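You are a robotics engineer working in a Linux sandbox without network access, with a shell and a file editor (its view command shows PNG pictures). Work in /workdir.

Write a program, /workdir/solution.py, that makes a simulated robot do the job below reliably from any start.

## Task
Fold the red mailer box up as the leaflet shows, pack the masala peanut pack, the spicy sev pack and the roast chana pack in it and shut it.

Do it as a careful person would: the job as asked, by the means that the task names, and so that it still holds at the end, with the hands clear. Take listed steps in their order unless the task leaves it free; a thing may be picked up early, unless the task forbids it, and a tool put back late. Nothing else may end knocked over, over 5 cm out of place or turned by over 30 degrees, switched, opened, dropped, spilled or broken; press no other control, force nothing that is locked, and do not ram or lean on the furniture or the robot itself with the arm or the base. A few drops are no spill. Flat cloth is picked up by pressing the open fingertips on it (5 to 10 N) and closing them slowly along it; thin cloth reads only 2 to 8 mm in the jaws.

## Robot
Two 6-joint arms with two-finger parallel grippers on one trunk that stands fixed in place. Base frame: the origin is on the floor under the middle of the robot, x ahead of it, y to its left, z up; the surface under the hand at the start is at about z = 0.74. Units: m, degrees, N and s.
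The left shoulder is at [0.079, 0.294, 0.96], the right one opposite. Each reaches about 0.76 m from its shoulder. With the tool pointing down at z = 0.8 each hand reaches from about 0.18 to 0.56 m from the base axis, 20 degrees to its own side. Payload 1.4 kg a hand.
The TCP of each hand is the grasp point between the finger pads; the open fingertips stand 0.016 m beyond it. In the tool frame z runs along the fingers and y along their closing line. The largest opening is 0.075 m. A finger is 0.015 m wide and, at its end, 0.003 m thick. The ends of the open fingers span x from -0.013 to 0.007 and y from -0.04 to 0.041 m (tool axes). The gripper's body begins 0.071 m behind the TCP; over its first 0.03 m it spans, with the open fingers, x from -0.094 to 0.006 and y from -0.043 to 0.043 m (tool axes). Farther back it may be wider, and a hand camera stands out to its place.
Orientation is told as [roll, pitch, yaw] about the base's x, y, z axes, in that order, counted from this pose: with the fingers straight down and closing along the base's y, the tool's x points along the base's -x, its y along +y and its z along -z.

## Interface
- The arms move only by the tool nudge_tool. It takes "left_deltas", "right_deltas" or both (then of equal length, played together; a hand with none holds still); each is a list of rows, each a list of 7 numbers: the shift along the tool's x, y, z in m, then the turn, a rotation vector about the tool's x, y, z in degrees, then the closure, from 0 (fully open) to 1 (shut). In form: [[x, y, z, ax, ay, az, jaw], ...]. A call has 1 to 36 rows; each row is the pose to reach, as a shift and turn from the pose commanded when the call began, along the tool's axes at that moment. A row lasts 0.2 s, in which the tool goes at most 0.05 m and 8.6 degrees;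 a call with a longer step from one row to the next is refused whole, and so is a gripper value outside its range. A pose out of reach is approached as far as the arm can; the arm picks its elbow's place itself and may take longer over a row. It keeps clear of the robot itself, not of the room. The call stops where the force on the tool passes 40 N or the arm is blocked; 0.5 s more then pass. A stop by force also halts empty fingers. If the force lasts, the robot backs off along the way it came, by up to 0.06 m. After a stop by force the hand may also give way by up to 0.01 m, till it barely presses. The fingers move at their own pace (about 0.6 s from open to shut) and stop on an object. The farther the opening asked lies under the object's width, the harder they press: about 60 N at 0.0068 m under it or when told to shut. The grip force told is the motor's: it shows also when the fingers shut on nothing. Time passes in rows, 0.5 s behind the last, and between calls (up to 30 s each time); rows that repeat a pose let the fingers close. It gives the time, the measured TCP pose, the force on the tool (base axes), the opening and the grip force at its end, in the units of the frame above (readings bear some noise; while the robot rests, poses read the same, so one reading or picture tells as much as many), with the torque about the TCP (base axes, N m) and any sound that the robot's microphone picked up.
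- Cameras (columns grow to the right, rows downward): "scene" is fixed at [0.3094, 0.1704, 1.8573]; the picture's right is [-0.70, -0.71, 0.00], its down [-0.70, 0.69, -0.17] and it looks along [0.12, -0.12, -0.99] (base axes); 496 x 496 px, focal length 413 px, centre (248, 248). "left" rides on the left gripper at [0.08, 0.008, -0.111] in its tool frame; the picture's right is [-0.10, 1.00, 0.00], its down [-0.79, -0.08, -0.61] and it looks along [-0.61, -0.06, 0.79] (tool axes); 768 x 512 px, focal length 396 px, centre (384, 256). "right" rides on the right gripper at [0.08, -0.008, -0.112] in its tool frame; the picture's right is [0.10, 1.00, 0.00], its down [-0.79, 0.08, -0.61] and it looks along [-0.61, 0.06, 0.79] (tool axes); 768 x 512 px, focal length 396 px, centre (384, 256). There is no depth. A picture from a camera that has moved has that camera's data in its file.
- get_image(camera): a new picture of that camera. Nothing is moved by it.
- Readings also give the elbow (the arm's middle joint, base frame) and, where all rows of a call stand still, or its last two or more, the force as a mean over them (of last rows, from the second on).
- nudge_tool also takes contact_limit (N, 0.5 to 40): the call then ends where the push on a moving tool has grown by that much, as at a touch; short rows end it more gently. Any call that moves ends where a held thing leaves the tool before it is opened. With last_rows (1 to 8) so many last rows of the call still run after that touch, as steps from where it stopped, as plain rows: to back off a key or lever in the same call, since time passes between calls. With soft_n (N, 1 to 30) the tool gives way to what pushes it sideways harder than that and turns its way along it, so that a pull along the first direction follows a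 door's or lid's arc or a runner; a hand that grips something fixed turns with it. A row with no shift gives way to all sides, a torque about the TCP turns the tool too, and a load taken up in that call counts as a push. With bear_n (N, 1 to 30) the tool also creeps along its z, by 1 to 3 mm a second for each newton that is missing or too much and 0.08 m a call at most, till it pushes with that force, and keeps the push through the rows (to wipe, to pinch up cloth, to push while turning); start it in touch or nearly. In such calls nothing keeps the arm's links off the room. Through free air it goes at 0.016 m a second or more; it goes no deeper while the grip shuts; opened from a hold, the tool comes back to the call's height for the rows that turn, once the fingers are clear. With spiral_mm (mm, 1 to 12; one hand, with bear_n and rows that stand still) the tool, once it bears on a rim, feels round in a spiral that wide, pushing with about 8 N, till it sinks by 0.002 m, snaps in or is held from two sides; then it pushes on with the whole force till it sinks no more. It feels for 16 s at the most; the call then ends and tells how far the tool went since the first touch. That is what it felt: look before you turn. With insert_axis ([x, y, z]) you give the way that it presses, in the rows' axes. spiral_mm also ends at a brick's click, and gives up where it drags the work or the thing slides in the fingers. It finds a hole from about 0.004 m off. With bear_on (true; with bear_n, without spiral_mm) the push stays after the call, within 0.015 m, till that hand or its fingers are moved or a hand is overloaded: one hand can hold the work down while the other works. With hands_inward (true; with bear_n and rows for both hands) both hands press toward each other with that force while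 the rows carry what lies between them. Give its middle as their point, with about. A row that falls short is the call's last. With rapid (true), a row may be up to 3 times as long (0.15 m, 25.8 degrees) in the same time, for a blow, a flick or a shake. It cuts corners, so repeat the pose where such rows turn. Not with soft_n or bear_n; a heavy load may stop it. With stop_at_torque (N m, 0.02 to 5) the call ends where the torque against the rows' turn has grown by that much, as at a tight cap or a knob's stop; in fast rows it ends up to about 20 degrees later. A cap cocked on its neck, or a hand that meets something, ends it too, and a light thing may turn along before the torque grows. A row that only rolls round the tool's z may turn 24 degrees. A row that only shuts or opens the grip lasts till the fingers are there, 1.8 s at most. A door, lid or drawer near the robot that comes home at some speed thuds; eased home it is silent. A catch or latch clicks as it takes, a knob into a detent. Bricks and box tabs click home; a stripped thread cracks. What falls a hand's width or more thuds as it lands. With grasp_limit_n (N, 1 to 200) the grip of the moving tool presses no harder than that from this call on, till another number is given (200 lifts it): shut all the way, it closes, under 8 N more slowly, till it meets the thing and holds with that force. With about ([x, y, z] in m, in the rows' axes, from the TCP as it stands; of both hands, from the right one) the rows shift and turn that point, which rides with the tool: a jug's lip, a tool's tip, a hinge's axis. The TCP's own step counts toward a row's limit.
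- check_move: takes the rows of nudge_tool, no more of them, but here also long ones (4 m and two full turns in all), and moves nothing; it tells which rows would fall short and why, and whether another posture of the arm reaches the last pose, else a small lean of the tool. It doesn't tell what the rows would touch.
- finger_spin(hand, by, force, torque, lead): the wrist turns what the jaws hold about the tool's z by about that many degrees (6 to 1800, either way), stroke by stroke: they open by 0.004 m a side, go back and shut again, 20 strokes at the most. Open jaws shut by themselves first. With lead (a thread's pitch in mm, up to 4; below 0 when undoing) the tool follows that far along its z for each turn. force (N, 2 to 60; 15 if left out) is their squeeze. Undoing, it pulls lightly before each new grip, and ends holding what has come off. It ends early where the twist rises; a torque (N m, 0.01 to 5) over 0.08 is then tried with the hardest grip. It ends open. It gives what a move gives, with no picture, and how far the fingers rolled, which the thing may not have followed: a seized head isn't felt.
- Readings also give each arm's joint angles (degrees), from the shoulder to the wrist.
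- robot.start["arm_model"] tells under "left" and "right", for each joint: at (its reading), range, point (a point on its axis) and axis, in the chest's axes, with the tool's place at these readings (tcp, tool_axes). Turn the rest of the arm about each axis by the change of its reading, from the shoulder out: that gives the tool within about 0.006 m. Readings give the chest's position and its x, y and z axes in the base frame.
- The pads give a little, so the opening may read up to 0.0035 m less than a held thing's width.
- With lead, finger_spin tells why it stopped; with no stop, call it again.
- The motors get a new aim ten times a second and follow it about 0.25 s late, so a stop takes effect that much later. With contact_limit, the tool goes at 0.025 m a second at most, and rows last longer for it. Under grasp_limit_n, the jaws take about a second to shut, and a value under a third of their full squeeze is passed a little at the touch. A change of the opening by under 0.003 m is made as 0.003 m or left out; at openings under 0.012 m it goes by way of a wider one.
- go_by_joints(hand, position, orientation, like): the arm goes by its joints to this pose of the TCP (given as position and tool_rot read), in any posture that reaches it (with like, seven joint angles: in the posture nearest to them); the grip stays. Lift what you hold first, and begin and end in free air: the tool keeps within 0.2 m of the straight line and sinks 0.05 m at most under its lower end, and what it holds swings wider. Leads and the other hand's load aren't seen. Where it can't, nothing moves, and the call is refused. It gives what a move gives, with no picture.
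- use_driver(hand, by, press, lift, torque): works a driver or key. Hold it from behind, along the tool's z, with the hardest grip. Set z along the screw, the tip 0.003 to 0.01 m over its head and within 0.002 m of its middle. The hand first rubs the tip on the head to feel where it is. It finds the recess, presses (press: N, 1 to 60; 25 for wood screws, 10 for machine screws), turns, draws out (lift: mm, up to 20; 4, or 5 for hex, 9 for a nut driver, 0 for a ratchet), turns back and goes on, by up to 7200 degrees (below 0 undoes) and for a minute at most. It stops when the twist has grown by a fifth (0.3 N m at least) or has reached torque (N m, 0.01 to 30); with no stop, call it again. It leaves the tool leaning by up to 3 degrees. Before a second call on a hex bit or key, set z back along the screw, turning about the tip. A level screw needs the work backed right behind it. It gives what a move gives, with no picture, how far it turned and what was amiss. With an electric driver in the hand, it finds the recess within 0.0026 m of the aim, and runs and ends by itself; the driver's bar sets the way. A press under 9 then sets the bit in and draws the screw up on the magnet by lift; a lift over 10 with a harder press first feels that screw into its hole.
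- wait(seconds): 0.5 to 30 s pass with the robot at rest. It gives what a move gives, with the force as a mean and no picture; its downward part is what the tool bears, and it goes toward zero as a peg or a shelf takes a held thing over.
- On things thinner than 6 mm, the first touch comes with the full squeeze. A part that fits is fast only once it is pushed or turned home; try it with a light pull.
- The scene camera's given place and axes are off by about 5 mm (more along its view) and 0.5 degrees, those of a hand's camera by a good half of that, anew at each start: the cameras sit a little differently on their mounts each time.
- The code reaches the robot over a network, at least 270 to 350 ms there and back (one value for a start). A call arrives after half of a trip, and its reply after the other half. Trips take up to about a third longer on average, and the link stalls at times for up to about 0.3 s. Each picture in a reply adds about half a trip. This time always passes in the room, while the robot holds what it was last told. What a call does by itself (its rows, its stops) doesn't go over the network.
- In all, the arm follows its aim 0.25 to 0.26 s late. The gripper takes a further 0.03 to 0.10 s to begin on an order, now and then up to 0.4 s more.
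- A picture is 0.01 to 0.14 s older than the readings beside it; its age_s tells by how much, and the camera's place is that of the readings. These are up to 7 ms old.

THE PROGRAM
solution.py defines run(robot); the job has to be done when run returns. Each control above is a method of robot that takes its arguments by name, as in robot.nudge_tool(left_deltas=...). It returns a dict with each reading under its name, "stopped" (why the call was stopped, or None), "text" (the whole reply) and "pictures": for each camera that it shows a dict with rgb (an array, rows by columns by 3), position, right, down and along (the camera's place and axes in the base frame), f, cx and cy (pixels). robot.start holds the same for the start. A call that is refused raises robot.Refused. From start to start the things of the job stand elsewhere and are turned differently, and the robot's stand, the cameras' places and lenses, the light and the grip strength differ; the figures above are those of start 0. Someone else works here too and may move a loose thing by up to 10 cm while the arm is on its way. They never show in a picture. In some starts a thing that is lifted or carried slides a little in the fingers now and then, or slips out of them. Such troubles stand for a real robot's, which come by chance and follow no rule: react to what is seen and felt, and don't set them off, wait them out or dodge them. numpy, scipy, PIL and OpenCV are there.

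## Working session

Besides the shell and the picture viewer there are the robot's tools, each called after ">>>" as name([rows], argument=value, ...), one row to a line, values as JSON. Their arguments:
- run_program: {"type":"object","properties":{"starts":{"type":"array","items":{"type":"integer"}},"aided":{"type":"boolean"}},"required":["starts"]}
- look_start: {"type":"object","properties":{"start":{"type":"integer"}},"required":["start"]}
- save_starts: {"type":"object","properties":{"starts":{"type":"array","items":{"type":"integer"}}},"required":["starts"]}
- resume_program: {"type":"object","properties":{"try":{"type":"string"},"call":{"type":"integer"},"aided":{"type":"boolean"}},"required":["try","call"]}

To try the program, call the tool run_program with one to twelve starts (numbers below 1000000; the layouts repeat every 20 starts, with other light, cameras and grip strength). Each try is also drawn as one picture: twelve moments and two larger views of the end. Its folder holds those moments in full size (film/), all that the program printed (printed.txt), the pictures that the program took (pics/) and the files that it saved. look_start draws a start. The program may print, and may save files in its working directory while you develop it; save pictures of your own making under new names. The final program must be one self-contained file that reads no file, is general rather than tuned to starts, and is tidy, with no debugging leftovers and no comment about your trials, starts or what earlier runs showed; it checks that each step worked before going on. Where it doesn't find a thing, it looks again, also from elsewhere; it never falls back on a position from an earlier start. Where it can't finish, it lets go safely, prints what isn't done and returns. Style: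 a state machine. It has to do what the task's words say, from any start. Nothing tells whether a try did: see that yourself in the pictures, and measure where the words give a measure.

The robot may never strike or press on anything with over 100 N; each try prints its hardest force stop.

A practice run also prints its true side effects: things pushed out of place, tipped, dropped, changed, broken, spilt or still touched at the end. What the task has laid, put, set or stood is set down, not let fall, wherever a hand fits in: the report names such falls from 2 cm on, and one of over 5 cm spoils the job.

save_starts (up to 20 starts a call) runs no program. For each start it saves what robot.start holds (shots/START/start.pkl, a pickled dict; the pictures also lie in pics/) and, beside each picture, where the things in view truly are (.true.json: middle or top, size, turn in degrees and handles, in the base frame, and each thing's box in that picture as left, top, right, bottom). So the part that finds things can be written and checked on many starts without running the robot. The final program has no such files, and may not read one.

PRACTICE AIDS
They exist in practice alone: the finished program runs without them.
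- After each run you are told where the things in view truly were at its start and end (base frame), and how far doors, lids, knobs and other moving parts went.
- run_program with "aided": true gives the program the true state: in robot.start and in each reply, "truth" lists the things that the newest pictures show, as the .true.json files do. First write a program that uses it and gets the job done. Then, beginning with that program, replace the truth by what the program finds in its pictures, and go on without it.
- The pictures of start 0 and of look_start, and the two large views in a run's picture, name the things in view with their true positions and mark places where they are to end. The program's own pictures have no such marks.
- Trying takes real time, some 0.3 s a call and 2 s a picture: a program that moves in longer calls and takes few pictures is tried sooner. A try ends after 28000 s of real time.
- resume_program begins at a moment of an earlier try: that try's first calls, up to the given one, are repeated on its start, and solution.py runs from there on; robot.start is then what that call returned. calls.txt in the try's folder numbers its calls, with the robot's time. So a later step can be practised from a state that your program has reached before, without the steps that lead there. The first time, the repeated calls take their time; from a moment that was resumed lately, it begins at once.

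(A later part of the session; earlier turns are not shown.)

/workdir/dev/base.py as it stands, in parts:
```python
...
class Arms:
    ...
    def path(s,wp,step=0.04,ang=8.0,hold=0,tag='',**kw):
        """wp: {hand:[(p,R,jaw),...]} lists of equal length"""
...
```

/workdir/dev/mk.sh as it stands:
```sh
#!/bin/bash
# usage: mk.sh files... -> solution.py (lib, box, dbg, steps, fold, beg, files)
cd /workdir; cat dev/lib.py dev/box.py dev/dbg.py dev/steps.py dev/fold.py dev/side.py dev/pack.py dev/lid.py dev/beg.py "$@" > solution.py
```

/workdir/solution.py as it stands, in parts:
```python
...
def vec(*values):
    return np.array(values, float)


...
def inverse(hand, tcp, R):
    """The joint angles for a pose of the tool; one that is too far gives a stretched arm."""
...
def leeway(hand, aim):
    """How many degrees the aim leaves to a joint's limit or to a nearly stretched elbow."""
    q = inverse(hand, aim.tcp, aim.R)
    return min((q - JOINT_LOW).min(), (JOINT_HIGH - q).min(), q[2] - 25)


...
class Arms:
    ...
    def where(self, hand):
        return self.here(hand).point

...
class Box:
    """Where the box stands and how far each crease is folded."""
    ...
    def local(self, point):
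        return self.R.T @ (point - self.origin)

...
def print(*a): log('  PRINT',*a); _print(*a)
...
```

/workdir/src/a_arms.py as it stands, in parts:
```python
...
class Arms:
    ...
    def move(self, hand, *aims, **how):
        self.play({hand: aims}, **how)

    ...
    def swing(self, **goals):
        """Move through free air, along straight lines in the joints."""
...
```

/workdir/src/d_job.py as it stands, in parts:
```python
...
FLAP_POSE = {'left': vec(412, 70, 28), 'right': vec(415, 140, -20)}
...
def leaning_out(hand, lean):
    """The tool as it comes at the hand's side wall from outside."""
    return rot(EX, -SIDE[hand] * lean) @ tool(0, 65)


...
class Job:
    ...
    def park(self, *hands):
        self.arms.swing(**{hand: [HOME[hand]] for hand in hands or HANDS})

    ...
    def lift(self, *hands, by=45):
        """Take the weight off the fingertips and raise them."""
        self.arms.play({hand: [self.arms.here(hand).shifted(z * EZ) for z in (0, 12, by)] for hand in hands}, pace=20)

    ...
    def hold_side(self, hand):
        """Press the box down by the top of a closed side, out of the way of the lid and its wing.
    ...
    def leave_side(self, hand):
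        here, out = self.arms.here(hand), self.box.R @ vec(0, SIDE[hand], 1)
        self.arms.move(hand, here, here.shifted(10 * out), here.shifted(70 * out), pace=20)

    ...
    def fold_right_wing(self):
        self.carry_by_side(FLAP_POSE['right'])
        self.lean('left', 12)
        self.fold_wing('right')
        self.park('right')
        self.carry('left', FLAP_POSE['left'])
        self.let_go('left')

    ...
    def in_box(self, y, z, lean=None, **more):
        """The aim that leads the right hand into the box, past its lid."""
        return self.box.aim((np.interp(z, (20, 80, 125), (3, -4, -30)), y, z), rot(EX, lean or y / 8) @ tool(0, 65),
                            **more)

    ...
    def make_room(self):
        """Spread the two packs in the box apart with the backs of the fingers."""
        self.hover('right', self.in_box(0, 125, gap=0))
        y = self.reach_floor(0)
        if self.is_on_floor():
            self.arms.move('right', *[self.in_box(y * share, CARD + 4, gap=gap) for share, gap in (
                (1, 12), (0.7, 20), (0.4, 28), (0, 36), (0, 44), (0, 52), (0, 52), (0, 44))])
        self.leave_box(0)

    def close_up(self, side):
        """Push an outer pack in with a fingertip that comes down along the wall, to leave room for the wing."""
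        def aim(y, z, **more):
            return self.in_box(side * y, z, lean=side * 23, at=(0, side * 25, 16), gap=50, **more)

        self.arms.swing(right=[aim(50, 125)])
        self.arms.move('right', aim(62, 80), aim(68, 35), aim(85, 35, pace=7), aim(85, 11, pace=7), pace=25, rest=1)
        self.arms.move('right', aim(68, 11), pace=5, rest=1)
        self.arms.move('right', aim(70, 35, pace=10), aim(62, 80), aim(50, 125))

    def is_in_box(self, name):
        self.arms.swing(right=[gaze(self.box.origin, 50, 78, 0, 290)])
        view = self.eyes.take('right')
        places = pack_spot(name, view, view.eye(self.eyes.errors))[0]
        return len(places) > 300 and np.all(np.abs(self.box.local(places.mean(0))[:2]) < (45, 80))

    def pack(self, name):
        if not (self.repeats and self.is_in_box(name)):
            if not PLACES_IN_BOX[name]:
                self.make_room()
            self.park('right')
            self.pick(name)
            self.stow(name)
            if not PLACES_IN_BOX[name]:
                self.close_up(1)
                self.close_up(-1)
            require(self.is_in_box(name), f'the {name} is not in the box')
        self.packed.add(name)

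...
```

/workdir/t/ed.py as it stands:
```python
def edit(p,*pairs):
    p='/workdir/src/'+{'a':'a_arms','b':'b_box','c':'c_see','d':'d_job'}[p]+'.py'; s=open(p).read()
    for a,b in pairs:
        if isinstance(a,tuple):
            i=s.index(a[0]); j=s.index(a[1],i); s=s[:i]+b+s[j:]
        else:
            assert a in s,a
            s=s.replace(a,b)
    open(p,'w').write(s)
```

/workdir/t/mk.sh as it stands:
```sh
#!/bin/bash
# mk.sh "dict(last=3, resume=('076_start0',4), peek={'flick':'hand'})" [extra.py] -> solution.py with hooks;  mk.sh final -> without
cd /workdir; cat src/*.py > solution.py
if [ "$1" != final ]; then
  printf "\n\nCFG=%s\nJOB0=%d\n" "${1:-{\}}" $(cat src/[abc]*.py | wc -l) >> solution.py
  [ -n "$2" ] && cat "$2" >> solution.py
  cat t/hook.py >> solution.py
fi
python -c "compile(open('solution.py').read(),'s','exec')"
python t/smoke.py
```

```bash
cd /workdir; sed -n 330,468p src/c_see.py; cat t/hook.py | head -150
```

```text
    def search(self, view, state, reach, degrees):
        """The state with the box shifted and turned to where it covers the red best."""
        eye, place, found = view.eye(state), vec(*state[POSE][:2], TABLE), []
        margin = int(reach * view.f / np.linalg.norm(place - eye[0]) / view.scale)
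        weight, middle = np.pad(view.weight, margin), view.pixels(place, eye)
        for yaw in np.arange(-degrees, degrees + 1, 5):
            trial = state.copy()
            trial[POSE][2] = (trial[POSE][2] + yaw + 180) % 360 - 180
            shadow = view.shadow(Shape(trial).outlines(), eye).astype(np.float32)
            shift = np.subtract(cv2.minMaxLoc(cv2.matchTemplate(weight, shadow, cv2.TM_CCORR))[3], margin)
            trial[POSE][:2] = view.on_level(middle + shift * view.scale, eye, TABLE)[:2]
            found.append((view.cover(Shape(trial).outlines(), eye), trial))
        return max(found, key=lambda result: result[0])[1]

    def guess(self, views, prior, spread):
        """A rough state, from the red areas alone."""
        unsure = np.r_[np.diag(self.covariance) ** 0.5, spread]
        unsure[:OFFSET['left'].start] = 0
        for hand in set(HANDS) - {view.camera for view in views}:
            unsure[OFFSET[hand]] = 0
        unsure[unsure < 1] = 0

        def score(state):
            outlines = Shape(state).outlines()
            strain = np.sum(np.log1p(((state - prior) / np.maximum(unsure, 1)) ** 2 / 2))
            return sum(view.cover(outlines, view.eye(state)) for view in views) - 16 * strain

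        state = climb(score, prior, unsure, 400, self.rng)
        for k in ANGLES.start + np.flatnonzero(unsure[ANGLES] > 9):
            angles = np.clip(prior[k] + unsure[k] * np.linspace(-3, 3, 31), -60, 115)
            state = max([state] + [np.r_[state[:k], angle, state[k + 1:]] for angle in angles], key=score)
        return climb(score, state, unsure, 300, self.rng)

    def fit(self, views, prior, spread):
        """Move the model's edges onto those in the pictures; the share that gets there is the match."""
        size, plays = len(prior), np.zeros(6 * len(views))
        state, prior = np.r_[self.guess(views, prior, spread), plays], np.r_[prior, plays]
        known = np.diag(np.r_[np.ones(LASTING), spread, np.tile(PLAY, len(views))] ** -2.0)
        known[:LASTING, :LASTING] = np.linalg.inv(self.covariance)
        damping = np.zeros(len(state))
        damping[ANGLES] = 0.02
        for reach in (20, 14, 10, 7, 5, 4, 4):
            shape = Shape(state)
            found = [self.measure(view, shape, state, slice(size + 6 * k, size + 6 * k + 6), reach)
                     for k, view in enumerate(views)]
            panel, slopes, misses, noise, clear = map(np.concatenate, zip(*found))
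            step = np.zeros(len(state))
            for slack in (4, 4, 2, 1, 1, 1):
                left = (misses - slopes @ step) / noise
                weight = clear / (3 * noise * (1 + (left / slack) ** 2)) ** 2
                information = known + slopes.T @ (weight[:, None] * slopes)
                step = np.linalg.solve(information + np.diag(damping),
                                       slopes.T @ (weight * misses) + known @ (prior - state))
            state = state + step
        outlines, plays, met = Shape(state).outlines(), state[size:].reshape(-1, 6), clear & (np.abs(left) < 2)
        cover = sum(view.cover(outlines, view.eye(state, play)) for view, play in zip(views, plays))
        stray = np.bincount(panel, 0.4 - met, len(NAMES)) > 2
        return Fit(met.sum() / max(len(met), 30), cover + np.where(met, 6, -3).sum(), stray, state,
                   np.linalg.inv(information))

    def measure(self, view, shape, state, play, reach):
        """For each expected edge in a view: its panel, slopes by the state, miss, noise, and if it is clear."""
        eye = view.eye(state, state[play])
        panel, points, pixels, ways = shape.edges(view, eye)
        pull, zoom = pulls(view, eye, points, ways)
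        slopes = np.zeros((len(panel), len(state)))
        of_pose, of_creases = shape.twists()
        slopes[:, POSE], slopes[:, ANGLES] = pull @ of_pose, pull @ of_creases * CARRIED[panel]
        slopes[:, MOUNT[view.camera]] = -pull @ mount_twists(eye)
        if view.camera in HANDS:
            joints = forward(view.camera, read_joints(view.reading, view.camera))[2:]
            slopes[:, play] = slopes[:, OFFSET[view.camera]] = -pull @ np.array([*map(twist, *joints)]).T
        else:
            reach = max(3, reach // 3)
        misses, clear = view.red_ends(pixels, ways, reach)
        return panel, slopes, misses, np.hypot(max(0.6, reach / 5), 0.5 * zoom), clear

    def find_fingers(self, views):
        """Learn how a hand's camera sits from where the open fingertips are in its pictures."""
        view = views[0]
        for end in FINGER_ENDS:
            seat = view.mounted(self.errors)
            expected = view.pixels(end, seat)
            found = [pixel for pixel in (v.fingertip(expected) for v in views) if pixel is not None]
            if found:
                slopes = np.zeros((2, LASTING))
                pull = pulls(view, seat, np.array([end, end]), np.eye(2))[0]
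                slopes[:, MOUNT[view.camera]] = -pull @ mount_twists(seat)
                shared = self.covariance @ slopes.T
                gain = shared @ np.linalg.inv(slopes @ shared + 2 * np.eye(2))
                self.errors = self.errors + gain @ (np.median(found, 0) - expected)
                self.covariance = self.covariance - gain @ shared.T


# The colour of each pack, as a measure that is higher on it than on tray, table, box and the others.
TINTS = {'masala peanut pack': lambda r, g, b: np.minimum(r - g, 1.5 * (g - b)),
         'spicy sev pack': lambda r, g, b: g - b - np.abs(r - g),
         'roast chana pack': lambda r, g, b: g - np.maximum(r, b)}
PACK = corners((-39, 39), (-21, 21), (0, 18))
PLAN = np.stack(np.meshgrid(np.arange(180, 700.0), np.arange(-520, 480.0), TABLE + 22, indexing='ij'), -1)[:, :, 0]
COMPASS = np.array([(cosd(a), sind(a)) for a in range(0, 360, 10)])


def pack_spot(name, view, eye):
    """The places of the plan that have a pack's colour, and which of them border on the robot."""
    pixels = view.pixels(PLAN, eye).astype(np.float32)
    rgb = cv2.remap(view.rgb, pixels, None, cv2.INTER_LINEAR)
    hidden = cv2.remap(view.hidden, pixels, None, cv2.INTER_NEAREST, borderValue=1)
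    tint = np.maximum(TINTS[name](*rgb.transpose(2, 0, 1)) / (rgb.max(2) + 12), 0) * (1 - hidden)
    peak = np.unravel_index(cv2.GaussianBlur(tint, (0, 0), 10).argmax(), tint.shape)
    away = np.linalg.norm(PLAN - PLAN[peak], axis=2)
    inside, around = np.percentile(tint[away < 20], 70), np.percentile(tint[(away > 55) & (away < 70)], 75)
    mask = cv2.morphologyEx((tint > (inside + around) / 2).astype(np.uint8), cv2.MORPH_OPEN, np.ones((3, 3)))
    labels = cv2.connectedComponents(cv2.dilate(mask, np.ones((5, 5))))[1] * mask
    spot = labels == 1 + np.argmax(np.bincount(labels[away < 20], minlength=2)[1:])
    spot &= inside > max(0.22, around + 0.1)
    return PLAN[spot], cv2.dilate(hidden, np.ones((7, 7)))[spot] > 0


def pack_pose(name, view, eye):
    """The middle of a lying pack's underside and its heading, or None if it is not in plain view."""
    places, bordering = pack_spot(name, view, eye)
    if len(places) < 1500:
        return None
    reaches = places[:, :2] @ COMPASS.T
    free = ~bordering[reaches.argmax(0)]

    def misses(x):
        """By how much the outline is off all round; x ends with the heading and the blur's margin."""
        rays = x[:3] + PACK @ rot(EZ, x[3]).T - eye[0]
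        outline = eye[0] + rays * (places[0, 2] - eye[0][2]) / rays[:, 2:]
        return np.r_[((outline[:, :2] @ COMPASS.T).max(0) - x[4] - reaches.max(0)) * free,
                     (x[2] - TABLE - 6) / 1.5, 2 * x[4] - 1]

    best = min((least_squares(misses, np.r_[places.mean(0)[:2], TABLE + 6, yaw, 0.5], loss='soft_l1')
                for yaw in (0, 45, 90, 135)), key=lambda result: result.cost)
    if free.sum() < 28 or np.percentile(np.abs(best.fun[:-2]), 80) > 2.5:
        return None
    return best.x[:3], best.x[3]


# ================================================================= development hooks (not in the final file)
import inspect as _inspect, pickle as _pickle, time as _time, traceback as _tb
np.set_printoptions(precision=1,suppress=True,linewidth=250)
_LOG=open('log.txt','w'); CTX={'n':0,'truth':{},'lags':[],'looks':[]}
_print=print
def log(*a): _print(*a,file=_LOG); _LOG.flush()
TN={'front wall':'front','back wall':'back','lid':'lid','tuck flap':'tuck'}
for _s in HANDS:
    for _a,_b in(('front ear','front ear'),('back ear','back ear'),('outer wall','outer'),('wall top','top'),('inner wall','inner'),('lid wing','wing')): TN[f'{_s} {_a}']=f'{_s} {_b}'
SHORT={n:(n.split()[0][0].upper()+''.join(w[0] for w in n.split()[1:]) if ' ' in n else n) for n in CREASES}
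def _tag():
    f=_inspect.currentframe().f_back.f_back; out=[]
    while f:
        if f.f_code.co_qualname.startswith('Job.') and '<' not in f.f_code.co_qualname: out.append(f'{f.f_code.co_name}:{f.f_lineno-JOB0}')
        f=f.f_back
    return '/'.join(out[:2])
class Counted:
    def __init__(s,robot): s._r=robot
    def __getattr__(s,k):
        v=getattr(s._r,k)
        if k in('start','Refused'): return v
        def call(**a):
            CTX['n']+=1; r=v(**a)
            if k=='get_image':
                CTX['truth'].update({t['name']:t for t in r.get('truth') or []})
            else:
                CTX['truth']={}
                ex={k:v for k,v in r.items() if not any(k==h+'_'+x for h in HANDS for x in ('position','tool_rot','wrist_force','wrist_torque','grip_width','grip_force','joint angles','elbow')) and k not in('text','time','truth','pictures','chest position','chest axes') and 'allow a turn' not in k and 'mean force' not in k and k!='stops so far' and v}
                if ex: log('  !',CTX['n'],_tag(),str(ex)[:260])
            return r
        return call
def true_box():
    T=CTX['truth']; ang={TN[n[15:]]:t['now'] for n,t in T.items() if 'now' in t}; b=T.get('red mailer box'); box=CTX['job'].box
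    return ang,(vec(b['centre'][0]*1000,b['centre'][1]*1000,box.pose[2]+(b['yaw']+90-box.pose[2]+90)%180-90,b['tilt']) if b else None)
def peek(cam='scene',tag=''):
    if not CFG.get('aided',1): return
    CTX['job'].eyes.robot.get_image(camera=cam); ang,b=true_box()
    packs=' '.join(f"{n[:4]}{(rot(EZ,-b[2])@(vec(*t['centre'])*1000-vec(b[0],b[1],TABLE))).round().astype(int)}{(t['yaw']-b[2]+45)%90-45:.0f}" for n,t in CTX['truth'].items() if n in TINTS and b is not None and CFG.get('packs'))
    log('  SEE',f"#{CTX['n']}",tag,b,' '.join(f'{SHORT[k]}{v:.0f}' for k,v in ang.items() if abs(v)>.6),packs)
_play,_look,_take,_fit,_jaws=Arms.play,Eyes.look,Eyes.take,Eyes.fit,Arms.jaws
def play(self,paths,**o):
    tag=_tag(); before={h:read_joints(self.reading,h) for h in HANDS}; sent=dict(self.sent); rows={h:self.rows(h,a,o.get('pace',40),o.get('bend',8)) for h,a in paths.items()}
    try: return _play(self,paths,**o)
    finally:
        box=CTX['job'].box; free=_inspect.currentframe().f_back.f_code.co_name=='swing'
        for h in paths:
            w=self.where(h); e=box.R.T@(w-self.aim[h].point); q,qc=read_joints(self.reading,h),inverse(h,*self.sent[h])
            CTX['lags'].append(dict(hand=h,tag=tag,free=free,q=q,before=before[h],path=np.array([inverse(h,*sent[h])]+[inverse(h,p,R) for p,R,_ in rows[h]]),push=self.aim[h].push,F=self.reading[h+'_wrist_force'],qi=inverse(h,*read_pose(self.reading,h))))
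            log(f"{'s' if free else 'm'} #{CTX['n']} {tag} {h[0]} at{box.local(w).round().astype(int)} e{e.round().astype(int)} w{self.width(h):.0f}")
        for k,cam in CFG.get('peek',{}).items():
            if not free and tag.startswith(k): peek(cam if cam!='hand' else list(paths)[0],tag)
def jaws(self,hand,*a):
    r=_jaws(self,hand,*a); log(f"j #{CTX['n']} {_tag()} {hand[0]} {a} w{self.width(hand):.1f}"); return r
def take(self,camera):
    v=_take(self,camera); v.n=CTX['n']; return v
def fit(self,views,prior,spread):
    r=_fit(self,views,prior,spread); CTX['match']=CTX.get('match','')+f' {r[0]:.2f}'
    CTX['looks'].append(dict(views=[(v.n,v.camera,{k:x for k,x in v.reading.items() if k not in('pictures','arm_model','truth','text')}) for v in views],prior=prior,spread=spread,cov=self.covariance,state=r.state,match=r.match,truth=true_box(),tag=_tag())); return r
def look(self,*c,**k):
    CTX['match']=''; unsure=[n for n,d in self.doubt.items() if d>3.01]
    try: return _look(self,*c,**k)
    finally:
        ang,b=true_box(); A=self.box.angles
        s=' '.join(f'{SHORT[n]}{A[n]:.0f}'+(f'({ang[n]:.0f})' if n in ang and abs(ang[n]-A[n])>2 else '')+(f'~{self.doubt[n]:.0f}' if self.doubt[n]>3.5 else '') for n in CREASES if n in unsure or n in ang and abs(ang[n]-A[n])>5)
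        log(f"L #{CTX['n']} {_tag()} {''.join(x[0] for x in c)}{CTX['match']} {self.box.pose.round().astype(int)}",'' if b is None else f'd{self.box.pose-b[:3]}'+(f' tilt{b[3]}' if b[3] else ''),s)
Arms.play,Eyes.look,Eyes.take,Eyes.fit,Arms.jaws=play,look,take,fit,jaws
def _dump(job):
    plain=lambda o:{k:v for k,v in vars(o).items() if k not in('robot','arms','box','eyes','views')}
    a=plain(job.arms); a['aim']={h:vars(x) for h,x in a['aim'].items()}; a['reading']={k:v for k,v in a['reading'].items() if k not in('pictures','arm_model')}
    return dict(n=CTX['n'],arms=a,box=plain(job.box),eyes=plain(job.eyes),job=plain(job))
_init,_run,_bring=Job.__init__,run,Job.bring_box
INDEX={s.name:k for k,s in enumerate(s for s in STATES if 'again' not in s.name)}
def init(self,robot):
    _init(self,robot); CTX['job']=self
    if CFG.get('resume'):
        d=_pickle.load(open('/workdir/runs/%s/state%s.pkl'%CFG['resume'][:2],'rb')); CTX['n']=d['n']; K=CFG['resume'][-1]
        self.found,self.creased,self.packed=K>0,K>11,set(list(TINTS)[:max(0,K-12)])
        for o,k in((self.arms,'arms'),(self.box,'box'),(self.eyes,'eyes'),(self,'job')): vars(o).update(d[k])
        self.arms.aim={h:Aim(**x) for h,x in self.arms.aim.items()}; exec(CFG.get('set',''))
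def bring(job,pose):
    name=_inspect.currentframe().f_back.f_locals['state'].name; k=INDEX.get(name,-1); seen=CTX.setdefault('dumped',Counter())
    log(f"== {k if k>=0 else 99} {name} #{CTX['n']} t{job.arms.reading['time']:.0f} real{_time.time()-T0:.0f}")
    _pickle.dump(_dump(job),open(f"state{k if k>=0 else 99}{'_%d'%seen[k] if seen[k] else ''}.pkl",'wb')); seen[k]+=1
    if k>CFG.get('last',99): raise StopIteration
    _bring(job,pose)
Job.__init__,Job.bring_box=init,bring
def print(*a): log('  PRINT',*a); _print(*a)
T0=_time.time()
if CFG.get('resume'): STATES=([s for s in STATES if INDEX.get(s.name)==CFG['resume'][-1]][0]._replace(is_done=lambda job:True),)+STATES
TRIES=CFG.get('tries',TRIES)
def run(robot):
    try: _run(Counted(robot)); log('END')
    except StopIteration: log('STOP')
    except Exception: log(_tb.format_exc()); raise
    finally:
        j=CTX['job']; log(f"t{j.arms.reading['time']:.0f} real{_time.time()-T0:.0f} calls{CTX['n']} off",j.arms.offset['left'],j.arms.offset['right'])
        _pickle.dump({k:CTX[k] for k in('lags','looks')},open('data.pkl','wb'))
```

```bash
cd /workdir; sed -n 120,331p src/a_arms.py
```

```text
    unrolled = -(np.sin(pitch) * out + np.cos(pitch) * EZ)
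    return np.degrees([
        -s * np.arctan2(out[1], out[0]), np.pi / 2 - first, first - second, pitch + second,
        np.pi / 2 + s * np.arcsin(np.clip(z @ np.cross(EZ, out), -1, 1)),
        -s * np.arctan2(np.cross(unrolled, R[:, 0]) @ z, unrolled @ R[:, 0])])


def read_pose(reading, hand):
    R = Rotation.from_euler('xyz', reading[hand + '_tool_rot'], degrees=True).as_matrix() @ DOWN
    return vec(*reading[hand + '_position']) * 1000, R


def read_joints(reading, hand):
    return np.delete(reading[hand + '_joint angles'], 2)


def true_pose(reading, hand, offset):
    """The pose of the tool, given how far each joint is from its reading."""
    q, (p, R) = read_joints(reading, hand), read_pose(reading, hand)
    (p0, R0), (p1, R1) = forward(hand, q)[:2], forward(hand, q + offset)[:2]
    return p + p1 - p0, R1 @ R0.T @ R


@dataclass
class Aim:
    """Where the point `at` of the tool is to be, how the tool is turned, and what it pushes with.

    gap is the opening of the jaws (None keeps it) and pace the longest row on the way there.
    """
    point: np.ndarray
    R: np.ndarray
    at: np.ndarray = (0, 0, 16)
    push: np.ndarray = (0, 0, 0)
    gap: float = None
    pace: float = None

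    def __post_init__(self):
        self.point, self.at, self.push = vec(*self.point), vec(*self.at), vec(*self.push)

    @property
    def tcp(self):
        return self.point - self.R @ self.at

    def but(self, **changes):
        return replace(self, **{'gap': None, 'pace': None, **changes})

    def shifted(self, by, **changes):
        return self.but(point=self.point + by, **changes)

    def turned(self, pivot, R, **changes):
        return self.but(point=pivot + R @ (self.point - pivot), R=R @ self.R, **changes)


def leeway(hand, aim):
    """How many degrees the aim leaves to a joint's limit or to a nearly stretched elbow."""
    q = inverse(hand, aim.tcp, aim.R)
    return min((q - JOINT_LOW).min(), (JOINT_HIGH - q).min(), q[2] - 25)


def drawn_in(hand, aim):
    """The aim, moved towards the shoulder if the arm would have to stretch for it."""
    inward = unit((foot(hand) - aim.point) * (1, 1, 0))
    aims = [aim.shifted(way * inward) for way in range(0, 200, 10)]
    return next((aim for aim in aims if inverse(hand, aim.tcp, aim.R)[2] > 42), aim)


def between(first, last, count):
    """Rows in even steps from one place, turn and opening to another."""
    (p0, R0, gap0), (p, R, gap) = first, last
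    return [(p0 + (p - p0) * k, R0 @ turn(turn_of(R0.T @ R) * k), gap0 + (gap - gap0) * k)
            for k in np.arange(1, count + 1) / count]


class Arms:
    """Moves the two soft arms by aims in true room coordinates."""

    def __init__(self, robot):
        self.robot, self.reading = robot, robot.start
        self.offset = {hand: np.zeros(6) for hand in HANDS}
        self.sent = {hand: read_pose(self.reading, hand) for hand in HANDS}
        self.gap = {hand: min(OPEN, self.width(hand)) for hand in HANDS}
        self.aim = {hand: Aim(*self.sent[hand], at=(0, 0, 0)) for hand in HANDS}
        self.unsure, self.clicks = set(HANDS), 0

    def width(self, hand):
        return self.reading[hand + '_grip_width'] * 1000

    def here(self, hand, **changes):
        """The hand's last aim, moved to where the hand has got to and without a push."""
        p, R = true_pose(self.reading, hand, self.offset[hand])
        return self.aim[hand].but(**{'point': p + R @ self.aim[hand].at, 'push': (0, 0, 0), **changes})

    def where(self, hand):
        return self.here(hand).point

    def joints(self, hand, aim):
        """Joint angles for an aim; at a joint's limit the tool leans so as to keep to the point."""
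        low, high = JOINT_LOW + self.offset[hand], JOINT_HIGH + self.offset[hand]
        low[2] = 20
        q = inverse(hand, aim.tcp, aim.R)
        if np.all((low < q) & (q < high)):
            return q

        def miss(q):
            p, R = forward(hand, q)[:2]
            return np.r_[p + R @ aim.at - aim.point, 0.5 * turn_of(R @ aim.R.T)]

        best = least_squares(miss, np.clip(q, low + 1, high - 1), bounds=(low, high), xtol=1e-4)
        if np.linalg.norm(best.fun[3:]) > 0.5 * 20:
            raise Trouble(f'the {hand} hand cannot reach {aim.point.round()}')
        return best.x

    def command(self, hand, aim):
        """The pose to ask for, so that the joints give way to the aim under its push."""
        q = self.joints(hand, aim)
        _, _, points, axes = forward(hand, q)
        give = np.degrees(np.cross(axes, aim.point - points) @ aim.push / JOINT_STIFFNESS)
        return forward(hand, np.clip(q + give - self.offset[hand], JOINT_LOW, JOINT_HIGH))[:2]

    def rows(self, hand, aims, pace, bend):
        """The poses and openings, row by row, that lead through the aims."""
        rows = [(*self.sent[hand], self.gap[hand])]
        for aim in aims:
            (p0, R0, gap), (p, R) = rows[-1], self.command(hand, aim)
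            count = max(1, np.linalg.norm(p - p0) / (aim.pace or pace), np.linalg.norm(turn_of(R0.T @ R)) / bend)
            rows += between(rows[-1], (p, R, gap if aim.gap is None else aim.gap), int(np.ceil(count)))
        return rows[1:]

    def play(self, paths, pace=40, bend=8, rest=0, **options):
        """Take the hands through their aims side by side."""
        rows = {hand: self.rows(hand, aims, pace, bend) for hand, aims in paths.items()}
        self.aim.update({hand: aims[-1] for hand, aims in paths.items()})
        count = max(map(len, rows.values())) + rest
        self.send({hand: path + path[-1:] * (count - len(path)) for hand, path in rows.items()}, **options)

    def nudge(self, rows, **options):
        """Make one call of the rows, and return why it was stopped, if it was."""
        deltas = {}
        for hand, path in rows.items():
            p0, R0 = self.sent[hand]
            deltas[hand + '_deltas'] = [
                np.r_[R0.T @ (p - p0) / 1000, turn_of(R0.T @ R), np.clip(1 - gap / OPEN, 0, 1)].tolist()
                for p, R, gap in path]
        try:
            self.reading = self.robot.nudge_tool(**deltas, **options)
        except self.robot.Refused as refusal:
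            raise Trouble(f'a move was refused: {refusal}')
        self.clicks += str(self.reading.get('heard')).count('click')
        misses = re.findall(r'short by ([\d.]+) m and ([\d.]+) degrees', self.reading['text'])
        if misses:
            self.unsure |= set(rows)
        too_far = any(float(way) > 0.02 or float(angle) > 8 for way, angle in misses)
        return self.reading['stopped'] or 'a pose is out of reach' * too_far

    def send(self, rows, holding=False, **options):
        """Send rows; a stop is trouble, unless card merely slid from between the fingers."""
        while count := min(MOST_ROWS, *map(len, rows.values())):
            stop = self.nudge({hand: path[:count] for hand, path in rows.items()}, **options)
            slid = 'left the tool' in stop and not holding and re.search(r'row (\d+)', stop)
            if slid:
                count, holding = max(1, int(slid[1])), True
            for hand, path in rows.items():
                *self.sent[hand], self.gap[hand] = path[count - 1]
                rows[hand] = path[count:]
            if stop:
                meant, self.sent = self.sent, {hand: read_pose(self.reading, hand) for hand in HANDS}
                self.unsure |= set(HANDS)
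                if not slid:
                    raise Trouble(stop)
                for hand in sorted(HANDS, key=rows.__contains__):
                    self.resume(hand, meant[hand])

    def resume(self, hand, pose):
        """A stop takes the push off both hands; give one its command back."""
        count = 3 + int(np.linalg.norm(pose[0] - self.sent[hand][0]) / 12)
        self.send({hand: between((*self.sent[hand], self.gap[hand]), (*pose, self.gap[hand]), count)}, holding=True)

    def move(self, hand, *aims, **how):
        self.play({hand: aims}, **how)

    def jaws(self, hand, gap, force=200):
        """Open or shut the fingers where they are, and wait for them."""
        self.send({hand: [(*self.sent[hand], gap)]}, grasp_limit_n=force)

    def settle(self, hand):
        """Command the pose that the hand has, so that later shifts count from a known pose."""
        p, R = read_pose(self.reading, hand)
        angles = Rotation.from_matrix(R @ DOWN).as_euler('xyz', degrees=True)
        try:
            self.reading = self.robot.go_by_joints(
                hand=hand, position=(p / 1000).tolist(), orientation=angles.tolist(),
                like=list(self.reading[hand + '_joint angles']))
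        except self.robot.Refused:
            return
        self.sent[hand] = p, R
        self.unsure.discard(hand)

    def swing(self, **goals):
        """Move through free air, along straight lines in the joints."""
        paths = {}
        for hand, aims in goals.items():
            if hand in self.unsure:
                self.settle(hand)
            q0, paths[hand] = inverse(hand, *self.sent[hand]) + self.offset[hand], []
            for aim in aims:
                q, (p0, R0) = self.joints(hand, aim), forward(hand, q0)[:2]
                n = int(np.ceil(max(1, np.linalg.norm(aim.tcp - p0) / 38, np.abs(q - q0).max() / 10,
                                    np.linalg.norm(turn_of(R0.T @ aim.R)) / 7.4)))
                paths[hand] += [Aim(*forward(hand, q0 + (q - q0) * k / n)[:2], (0, 0, 0), gap=aim.gap)
                                for k in range(1, n)] + [aim]
                q0 = q
        self.play(paths, pace=49, bend=8.5)
```

```bash
cd /workdir; ls runs | tail -16
```

```text
117_start70
117_start71
118_start44
118_start64
118_start67
118_start70
118_start72
118_start73
118_start74
118_start75
119_start44
119_start64
119_start76
119_start77
119_start78
119_start79
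```

```bash
cd /workdir; for d in runs/119_* runs/118_*; do echo $d; grep -n "SEE" $d/log.txt | sed 's/  */ /g' | awk '{ $4="";$5="";$6="";$7=""; print }' | grep -o "#[0-9]* \|masa.*" | tr '\n' ' ' | cut -c1-100 >/dev/null; grep "SEE" $d/log.txt | sed -n '1p;$p' | grep -o "masa.*\|spic.*\|roas.*" | sed 's/  */ /g'; done
```

```text
runs/119_start44
masa[ 7 57 12]-4 spic[ 3 -51 12]5 roas[ 0 0 12]0
runs/119_start64
masa[ 2 57 12]-5 spic[-13 -54 12]-3 roas[-2 1 12]-1
runs/119_start76
masa[-4 57 12]-5 spic[ -7 -52 12]2 roas[-5 0 12]1
masa[-4 57 12]-6 spic[ -8 -55 12]4 roas[ -6 -10 12]7
runs/119_start77
masa[10 55 12]-6 spic[ -3 -52 12]5 roas[-2 0 12]0
runs/119_start78
masa[ 2 56 12]-5 spic[ -3 -52 12]3 roas[-4 -1 12]-1
masa[ 2 56 12]-5 spic[ -2 -58 12]4 roas[ 0 -15 12]4
runs/119_start79
masa[-1 56 12]-6 spic[ -4 -50 12]4 roas[-4 0 12]-1
masa[-1 56 12]-6 spic[ -3 -58 12]3 roas[-5 -5 12]2
runs/118_start44
masa[ 3 33 12]0 spic[ -73 -256 17]-4 roas[ 3 -261 17]-1
masa[ 7 53 12]-4 spic[ 5 -48 12]4 roas[-4 0 12]0
runs/118_start64
masa[ 1 34 12]0 spic[ -61 -259 17]-3 roas[ 16 -262 17]0
masa[ 4 55 12]-6 spic[ -2 -39 12]2 roas[-3 4 12]0
runs/118_start67
masa[-6 32 12]1 spic[-108 -224 17]41 roas[ -59 -282 17]44
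masa[-4 51 12]-4 spic[ -4 -47 12]4 roas[-8 -2 12]1
runs/118_start70
masa[-4 17 12]0 spic[-102 -228 17]-14 roas[ -29 -246 17]-11
masa[ 0 48 12]-5 spic[ -3 -56 12]5 roas[-4 0 12]0
runs/118_start72
masa[-3 34 12]1 spic[ -88 -197 17]-33 roas[ -25 -239 17]-30
masa[-1 56 12]-4 spic[ -6 -53 12]2 roas[-5 -1 12]0
runs/118_start73
masa[-6 32 12]-1 spic[ -51 -242 17]-14 roas[ 23 -261 17]-11
masa[-3 53 12]-4 spic[ -5 -53 12]2 roas[-4 -1 12]-1
runs/118_start74
masa[-2 29 12]0 spic[-111 -227 17]-33 roas[ -47 -268 17]-30
masa[ 1 49 12]-5 spic[ -5 -55 12]2 roas[ 1 0 12]-1
runs/118_start75
masa[-2 31 12]-1 spic[ -93 -203 17]-19 roas[ -21 -227 17]-16
masa[-2 55 12]-1 spic[ 2 -47 12]4 roas[-4 -4 12]-1
```

```bash
cd /workdir; python - <<'E'
import sys; sys.path.insert(0,'t')
from ed import edit
s=open('src/d_job.py').read()
a=s.index("    def close_up(self, side):"); b=s.index("    def is_in_box(self, name):")
new='''    def close_up(self, side):
        """Push an outer pack in, to leave room for the wing; the shut fingertips get behind it along the wall."""
        def aim(y, z, **more):
            return self.in_box(side * y, z, lean=side * 22, **more)

        self.arms.swing(right=[aim(25, 125, gap=0)])
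        self.arms.move('right', aim(52, 80), aim(68, 35), aim(88, 35, pace=6), aim(88, 13, pace=5), pace=25, rest=1)
        self.arms.move('right', aim(73, 13), pace=4, rest=1)
        self.arms.move('right', aim(73, 35, pace=10), aim(52, 80), aim(25, 125))

'''
open('src/d_job.py','w').write(s[:a]+new+s[b:])
edit('d',("(0, 44), (0, 52), (0, 52), (0, 44))])","(0, 44), (0, 50), (0, 50), (0, 44))])"))
E
grep "== 1[2-5]" runs/119_start79/log.txt runs/119_start44/log.txt runs/119_start76/log.txt| cut -c1-90; sed -n '/== 14/,/== 15/p' runs/119_start79/log.txt | cut -c1-170 | sed 's/  */ /g' | grep -v SEE | head -50
```

```text
runs/119_start79/log.txt:== 12 pack the masala peanut pack #347 t687 real1362
runs/119_start79/log.txt:== 13 pack the spicy sev pack #369 t720 real1406
runs/119_start79/log.txt:== 14 pack the roast chana pack #391 t753 real1454
runs/119_start79/log.txt:== 15 shut the lid #434 t823 real1555
runs/119_start44/log.txt:== 12 pack the masala peanut pack #346 t694 real1376
runs/119_start44/log.txt:== 13 pack the spicy sev pack #368 t729 real1425
runs/119_start44/log.txt:== 14 pack the roast chana pack #390 t764 real1472
runs/119_start44/log.txt:== 15 shut the lid #433 t837 real1576
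runs/119_start44/log.txt:== 15 shut the lid #480 t920 real1731
runs/119_start44/log.txt:== 15 shut the lid #503 t963 real1808
runs/119_start44/log.txt:== 15 shut the lid #526 t1006 real1880
runs/119_start44/log.txt:== 15 shut the lid #549 t1049 real1949
runs/119_start76/log.txt:== 12 pack the masala peanut pack #381 t753 real1457
runs/119_start76/log.txt:== 13 pack the spicy sev pack #403 t785 real1501
runs/119_start76/log.txt:== 14 pack the roast chana pack #425 t818 real1550
runs/119_start76/log.txt:== 15 shut the lid #468 t887 real1644
== 14 pack the roast chana pack #391 t753 real1454
s #392 hover:139/make_room:791 r at[-32 0 129] e[-2 0 4] w0
L #394 confirm:135/hover:140 sr 0.83 [394 63 24] d[0.2 7.2 1.1] Rt86(80)
m #395 reach_floor:770/make_room:792 r at[-7 -1 83] e[-3 -1 3] w0
m #396 reach_floor:772/make_room:792 r at[-3 -1 5] e[-6 -1 -2] w0
m #397 make_room:794/pack:817 r at[1 1 7] e[-2 1 0] w44
m #398 leave_box:779/make_room:796 r at[-30 2 124] e[ 0 2 -1] w44
s #399 park:125/pack:818 r at[-172 -226 205] e[0 1 0] w75
s #401 find_pack:731/pick:739 r at[ 14 -243 24] e[1 4 2] w75
s #403 pick:741/pack:819 r at[ -8 -284 95] e[ 2 0 -2] w64
m #405 pick:749/pack:819 r at[ 15 -251 12] e[ 1 -1 4] w64
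j #406 pick:755/pack:819 r (0, 16) w41.0
m #407 pick:757/pack:819 r at[ 10 -249 114] e[-4 1 -5] w41
s #408 hover:139/stow:783 r at[-30 0 121] e[ 0 0 -4] w41
L #410 confirm:135/hover:140 sr 0.86 [394 64 24] d[0. 7.4 1. ] Rt86(80)
m #411 reach_floor:770/stow:785 r at[-8 -2 79] e[-4 -2 -1] w41
m #412 reach_floor:772/stow:785 r at[-4 -2 5] e[-7 -2 -1] w41
j #413 stow:786/pack:820 r (48.0,) w48.1
m #414 leave_box:779/stow:787 r at[-29 0 121] e[ 1 0 -4] w48
s #415 close_up:803/pack:822 r at[-32 51 122] e[-2 1 -3] w51
m #416 close_up:804/pack:822 r at[ 5 87 26] e[ 2 2 15] w51
m #418 close_up:805/pack:822 r at[ 6 82 28] e[ 3 14 17] w51
m #420 close_up:806/pack:822 r at[-29 52 125] e[1 2 0] w51
s #422 close_up:803/pack:823 r at[-30 -49 126] e[0 1 1] w51
m #423 close_up:804/pack:823 r at[ 11 -80 33] e[ 8 5 22] w50
m #425 close_up:805/pack:823 r at[ 10 -76 34] e[ 7 -8 23] w50
m #427 close_up:806/pack:823 r at[-29 -48 126] e[1 2 1] w51
s #429 is_in_box:809/pack:824 r at[-2 -2 -3] e[-2 -2 -3] w75
s #431 park:125/inspect:128 l at[149 343 204] e[ 0 -2 -1] w75
s #431 park:125/inspect:128 r at[-172 -229 204] e[ 1 0 -1] w75
L #434 inspect:132 slr 0.92 [400 66 23] d[0.7 2.2 0.8] Rt86(81)
== 15 shut the lid #434 t823 real1555
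```

```bash
cd /workdir; grep -n -A10 "def close_up" src/d_job.py; grep -n "(0, 50), (0, 50)" src/d_job.py; t/mk.sh "dict(packs=1,last=14,resume=('119_start79',14),peek={'close_up':'scene'})"
```

```text
798:    def close_up(self, side):
799-        """Push an outer pack in, to leave room for the wing; the shut fingertips get behind it along the wall."""
800-        def aim(y, z, **more):
801-            return self.in_box(side * y, z, lean=side * 22, **more)
802-
803-        self.arms.swing(right=[aim(25, 125, gap=0)])
804-        self.arms.move('right', aim(52, 80), aim(68, 35), aim(88, 35, pace=6), aim(88, 13, pace=5), pace=25, rest=1)
805-        self.arms.move('right', aim(73, 13), pace=4, rest=1)
806-        self.arms.move('right', aim(73, 35, pace=10), aim(52, 80), aim(25, 125))
807-
808-    def is_in_box(self, name):
795:                (1, 12), (0.7, 20), (0.4, 28), (0, 36), (0, 44), (0, 50), (0, 50), (0, 44))])
Trouble while trying to pack the roast chana pack: the box is not to be made out
smoke ok
```

>>> resume_program(try="119_start79", call=391, aided=true)

```text
start 79: the program ran to its end; ended at 824 s after 43 calls; force stops 0; side effects: none; picture: runs/120_start79/film.png
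truly, at the start (base frame, m): red mailer box middle [0.428, 0.128, 0.741], turned -90.0 degrees; masala peanut pack middle [0.35, -0.177, 0.757], turned -89.0 degrees; red mailer box inside top [0.432, 0.128, 0.743], turned -90.0 degrees; spicy sev pack middle [0.426, -0.171, 0.757], turned -86.0 degrees; roast chana pack middle [0.502, -0.166, 0.757], turned -83.0 degrees; red mailer box front wall middle [0.339, 0.128, 0.741], turned to 0.0 degrees (shut 90.0, open 0.0); red mailer box right front ear middle [0.34, 0.013, 0.741], turned to -0.0 degrees (shut 90.0, open 0.0); red mailer box right outer wall middle [0.428, 0.002, 0.741], turned to -0.0 degrees (shut 90.0, open 0.0); red mailer box left front ear middle [0.341, 0.243, 0.741], turned to -0.0 degrees (shut 90.0, open 0.0); red mailer box right wall top middle [0.428, -0.034, 0.741], turned to 0.0 degrees (shut 90.0, open 0.0); red mailer box left outer wall middle [0.429, 0.254, 0.741], turned to -0.0 degrees (shut 90.0, open 0.0); red mailer box right inner wall middle [0.427, -0.069, 0.741], turned to 0.0 degrees (shut 90.0, open 0.0); red mailer box back wall middle [0.517, 0.127, 0.741], turned to -0.0 degrees (shut 90.0, open 0.0); red mailer box right back ear middle [0.515, 0.012, 0.741], turned to 0.0 degrees (shut 90.0, open 0.0); red mailer box left wall top middle [0.429, 0.29, 0.741], turned to 0.0 degrees (shut 90.0, open 0.0); red mailer box left back ear middle [0.516, 0.242, 0.741], turned to 0.0 degrees (shut 90.0, open 0.0)
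truly, at the end (base frame, m): red mailer box middle [0.396, 0.057, 0.741], turned -67.0 degrees; masala peanut pack middle [0.375, 0.106, 0.752], turned -165.0 degrees; red mailer box inside top [0.399, 0.059, 0.743], turned -67.0 degrees; spicy sev pack middle [0.411, 0.011, 0.752], turned -153.0 degrees; roast chana pack middle [0.392, 0.057, 0.752], turned -157.0 degrees; pack tray middle [0.426, -0.172, 0.747], turned -86.0 degrees; red mailer box right wall top middle [0.431, -0.026, 0.807], turned to 80.7 degrees (shut 90.0, open 0.0); red mailer box right outer wall middle [0.433, -0.029, 0.774], turned to 89.6 degrees (shut 90.0, open 0.0); red mailer box right inner wall middle [0.43, -0.022, 0.776], turned to 98.5 degrees (shut 90.0, open 0.0); red mailer box left lid wing middle [0.429, 0.161, 0.865], turned to 90.0 degrees (shut 90.0, open 0.0); red mailer box right lid wing middle [0.493, 0.011, 0.865], turned to 93.9 degrees (shut 90.0, open 0.0); red mailer box front wall middle [0.343, 0.035, 0.774], turned to 89.5 degrees (shut 90.0, open 0.0); red mailer box left wall top middle [0.36, 0.14, 0.807], turned to 83.0 degrees (shut 90.0, open 0.0); red mailer box left outer wall middle [0.359, 0.143, 0.774], turned to 89.6 degrees (shut 90.0, open 0.0); red mailer box left inner wall middle [0.362, 0.136, 0.775], turned to 96.3 degrees (shut 90.0, open 0.0); red mailer box tuck flap middle [0.496, 0.1, 0.918], turned to 69.4 degrees (shut 90.0, open 0.0)
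truly, parts that move: red mailer box front wall turns from 90 (shut) to 0 (open) degrees: 0 at the start, 0 to 160.9 on the way, 89.5 at the end; red mailer box right front ear turns from 90 (shut) to 0 (open) degrees: -0 at the start, -76.7 to 168.2 on the way, 89.5 at the end; red mailer box right outer wall turns from 90 (shut) to 0 (open) degrees: -0 at the start, -0 to 90.4 on the way, 89.6 at the end; red mailer box left front ear turns from 90 (shut) to 0 (open) degrees: -0 at the start, -76.7 to 162.8 on the way, 89.5 at the end; red mailer box right wall top turns from 90 (shut) to 0 (open) degrees: 0 at the start, 0 to 98.9 on the way, 80.7 at the end; red mailer box left outer wall turns from 90 (shut) to 0 (open) degrees: -0 at the start, -0 to 90.4 on the way, 89.6 at the end; red mailer box right inner wall turns from 90 (shut) to 0 (open) degrees: 0 at the start, 0 to 111.4 on the way, 98.5 at the end; red mailer box back wall turns from 90 (shut) to 0 (open) degrees: -0 at the start, -0 to 159.7 on the way, 89.9 at the end
```

```bash
cd /workdir; cat runs/120_start79/log.txt | sed 's/  */ /g' | sed -E 's/(SEE #[0-9]+) [^ ]+ (\[[^]]*\]).*(masa.*)/\1 \2 \3/' | cut -c1-150 | sed -n '15,50p'
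```

```text
L #410 confirm:135/hover:140 sr 0.88 [395 63 24] d[-0.3 7.4 1.2] Rt86(80)
m #411 reach_floor:770/stow:785 r at[-7 -2 79] e[-3 -2 -1] w41
m #412 reach_floor:772/stow:785 r at[-4 -2 7] e[-7 -2 1] w41
j #413 stow:786/pack:820 r (48.0,) w48.1
m #414 leave_box:779/stow:787 r at[-28 -1 122] e[ 2 -1 -3] w48
s #415 close_up:803/pack:822 r at[-31 26 122] e[-1 1 -3] w0
m #416 close_up:804/pack:822 r at[ 4 87 21] e[ 1 -1 8] w0
 SEE #417 [394. 60. 23. 0.] masa[ 2 57 12]-10 spic[ -5 -49 12]3 roas[-4 2 12]0
m #418 close_up:805/pack:822 r at[ 7 82 20] e[4 9 7] w0
 SEE #419 [394. 60. 23. 0.] masa[ 3 55 12]-10 spic[ -5 -49 12]3 roas[-4 2 12]0
m #420 close_up:806/pack:822 r at[-28 25 125] e[2 0 0] w0
 SEE #421 [394. 60. 23. 0.] masa[ 1 53 12]-8 spic[ -5 -49 12]3 roas[-4 2 12]0
s #422 close_up:803/pack:823 r at[-30 -25 126] e[0 0 1] w0
m #423 close_up:804/pack:823 r at[ 4 -85 19] e[1 3 6] w0
 SEE #424 [396. 57. 23. 0.] masa[ 0 53 12]-8 spic[ -5 -49 12]4 roas[-4 2 12]0
m #425 close_up:805/pack:823 r at[ 3 -74 16] e[ 0 -1 3] w0
 SEE #426 [396. 57. 23. 0.] masa[ 0 53 12]-8 spic[ -4 -48 12]4 roas[-4 2 12]0
m #427 close_up:806/pack:823 r at[-32 -22 122] e[-2 3 -3] w0
 SEE #428 [396. 57. 23. 0.] masa[ 0 53 12]-8 spic[ -4 -48 12]4 roas[-4 2 12]0
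s #429 is_in_box:809/pack:824 r at[-1 -1 -3] e[-1 -1 -3] w75
s #431 park:125/inspect:128 l at[150 343 204] e[ 0 -2 -1] w75
s #431 park:125/inspect:128 r at[-174 -227 203] e[-1 1 -2] w75
L #434 inspect:132 slr 0.91 [397 60 24] d[1. 3.3 1. ] Rt86(81)
== 15 shut the lid #434 t822 real958
STOP
t822 real958 calls434 off [-1.3 0.8 -0.9 2.2 -1.9 -2. ] [ 1.2 0.4 -0.3 -1.9 1. -5.1]
```

```bash
cd /workdir; python - <<'E'
import sys; sys.path.insert(0,'t')
from ed import edit
s=open('src/d_job.py').read()
a=s.index("    def close_up(self, side):"); b=s.index("    def is_in_box(self, name):")
new='''    def draw_pack_in(self, side):
        """Drag an outer pack by its top towards the middle one, with no more force than it takes."""
        arms, box = self.arms, self.box

        def aim(y, z, inward=0, down=0, **more):
            return self.in_box(side * y, z, lean=side * 12, push=box.R @ vec(0, -side * inward, -down) @ box.R, **more)

        arms.swing(right=[aim(25, 125, gap=0)])
        arms.move('right', aim(45, 80), aim(54, 32), aim(54, 21, down=2.5, pace=4), pace=25, rest=1)
        goal = side * box.local(arms.where('right'))[1] - 14
        for inward in np.arange(0, 5, 0.8):
            if side * box.local(arms.where('right'))[1] > goal + 2:
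                arms.move('right', aim(goal, 21, inward, 2.5), pace=4)
        self.lift('right', by=25)
        arms.move('right', aim(35, 80), aim(20, 125))

    def close_up(self):
        """Leave room between the packs and the side walls for the wings of the lid."""
        self.hold_side('left')
        self.draw_pack_in(1)
        self.draw_pack_in(-1)
        self.leave_side('left')
        self.park('left')

'''.replace("push=box.R @ vec(0, -side * inward, -down) @ box.R","push=(0, -side * inward, -down)")
open('src/d_job.py','w').write(s[:a]+new+s[b:])
edit('d',("""                self.close_up(1)
                self.close_up(-1)
""","""                self.park('right')
                self.close_up()
"""))
E
cat /tmp/e4.py | head -40; t/mk.sh final >/dev/null; python - <<'E'
import sys; sys.path.insert(0,'/workdir')
from solution import *
for pose in (FLAP_POSE['left'],(394,60,23),(425,80,33),(400,55,33),(425,60,22)):
    box=Box(*pose); s=1
    A=[box.aim((5, s * y, z), leaning_out('left', 60), at=(5, s * gap / 2, 16), gap=gap) for y,z,gap in((135,130,23),(112,55,23),(88,56,11))]
    print(pose,[round(leeway('left',a)) for a in A],inverse('left',A[-1].tcp,A[-1].R).round())
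E
```

```text
exec(open('/tmp/e2.py').read().split("if __name__")[0])
def clear(aim,P,gap):
    L=(P-aim.tcp)@aim.R; f=FINGER+(0,gap/2,0)
    H=[ConvexHull(p).equations for p in [f,f*(1,-1,1),*GRIPPER]]
    return round(min((L@h[:,:3].T+h[:,3]).max(1).min() for h in H))
box=Box(*FLAP_POSE['left']); box.angles.update({**UPRIGHT,**closed_side('left'),**closed_side('right'),'lid':-30,'tuck':60,'left wing':95,'right wing':95})

for hand,pose in(('left',SIDE_POSE['left']),('right',SIDE_POSE['right']),('right',FLAP_POSE['left'])):
 s=SIDE[hand]
 for d in((0,0,0),(20,15,0),(-20,-15,0),(0,0,8),(0,0,-8),(-20,15,0),(20,-15,0)):
  box=Box(*(pose+d)); box.angles.update({**UPRIGHT,**closed_side('left'),**closed_side('right'),'lid':-28})
  A=[box.aim((5,s*y,z),leaning_out(hand,58),at=(5,s*g/2,16)) for y,z,g in((135,130,24),(112,56,24),(95,56,24),(88,57,12))]
  P=np.concatenate([pts(box,n,{hand+' wing':w}) for n in(hand+' wing','lid','tuck') for w in((0,) if pose[2]<20 else (88,))])
  print(hand,pose,d,[round(leeway(hand,a)) for a in A],[clear(a,P,22) for a in A],inverse(hand,A[-1].tcp,A[-1].R))
[412.  70.  28.] [8, 8, 11] [  7.  33. 164. -77.  66.  63.]
(394, 60, 23) [10, 9, 11] [  7.  32. 164. -75.  62.  60.]
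(425, 80, 33) [6, 7, 8] [  8.  33. 165. -80.  71.  66.]
(400, 55, 33) [1, -1, 1] [ 16.  35. 169. -87.  79.  71.]
(425, 60, 22) [18, 17, 19] [  5.  32. 156. -66.  60.  59.]
```

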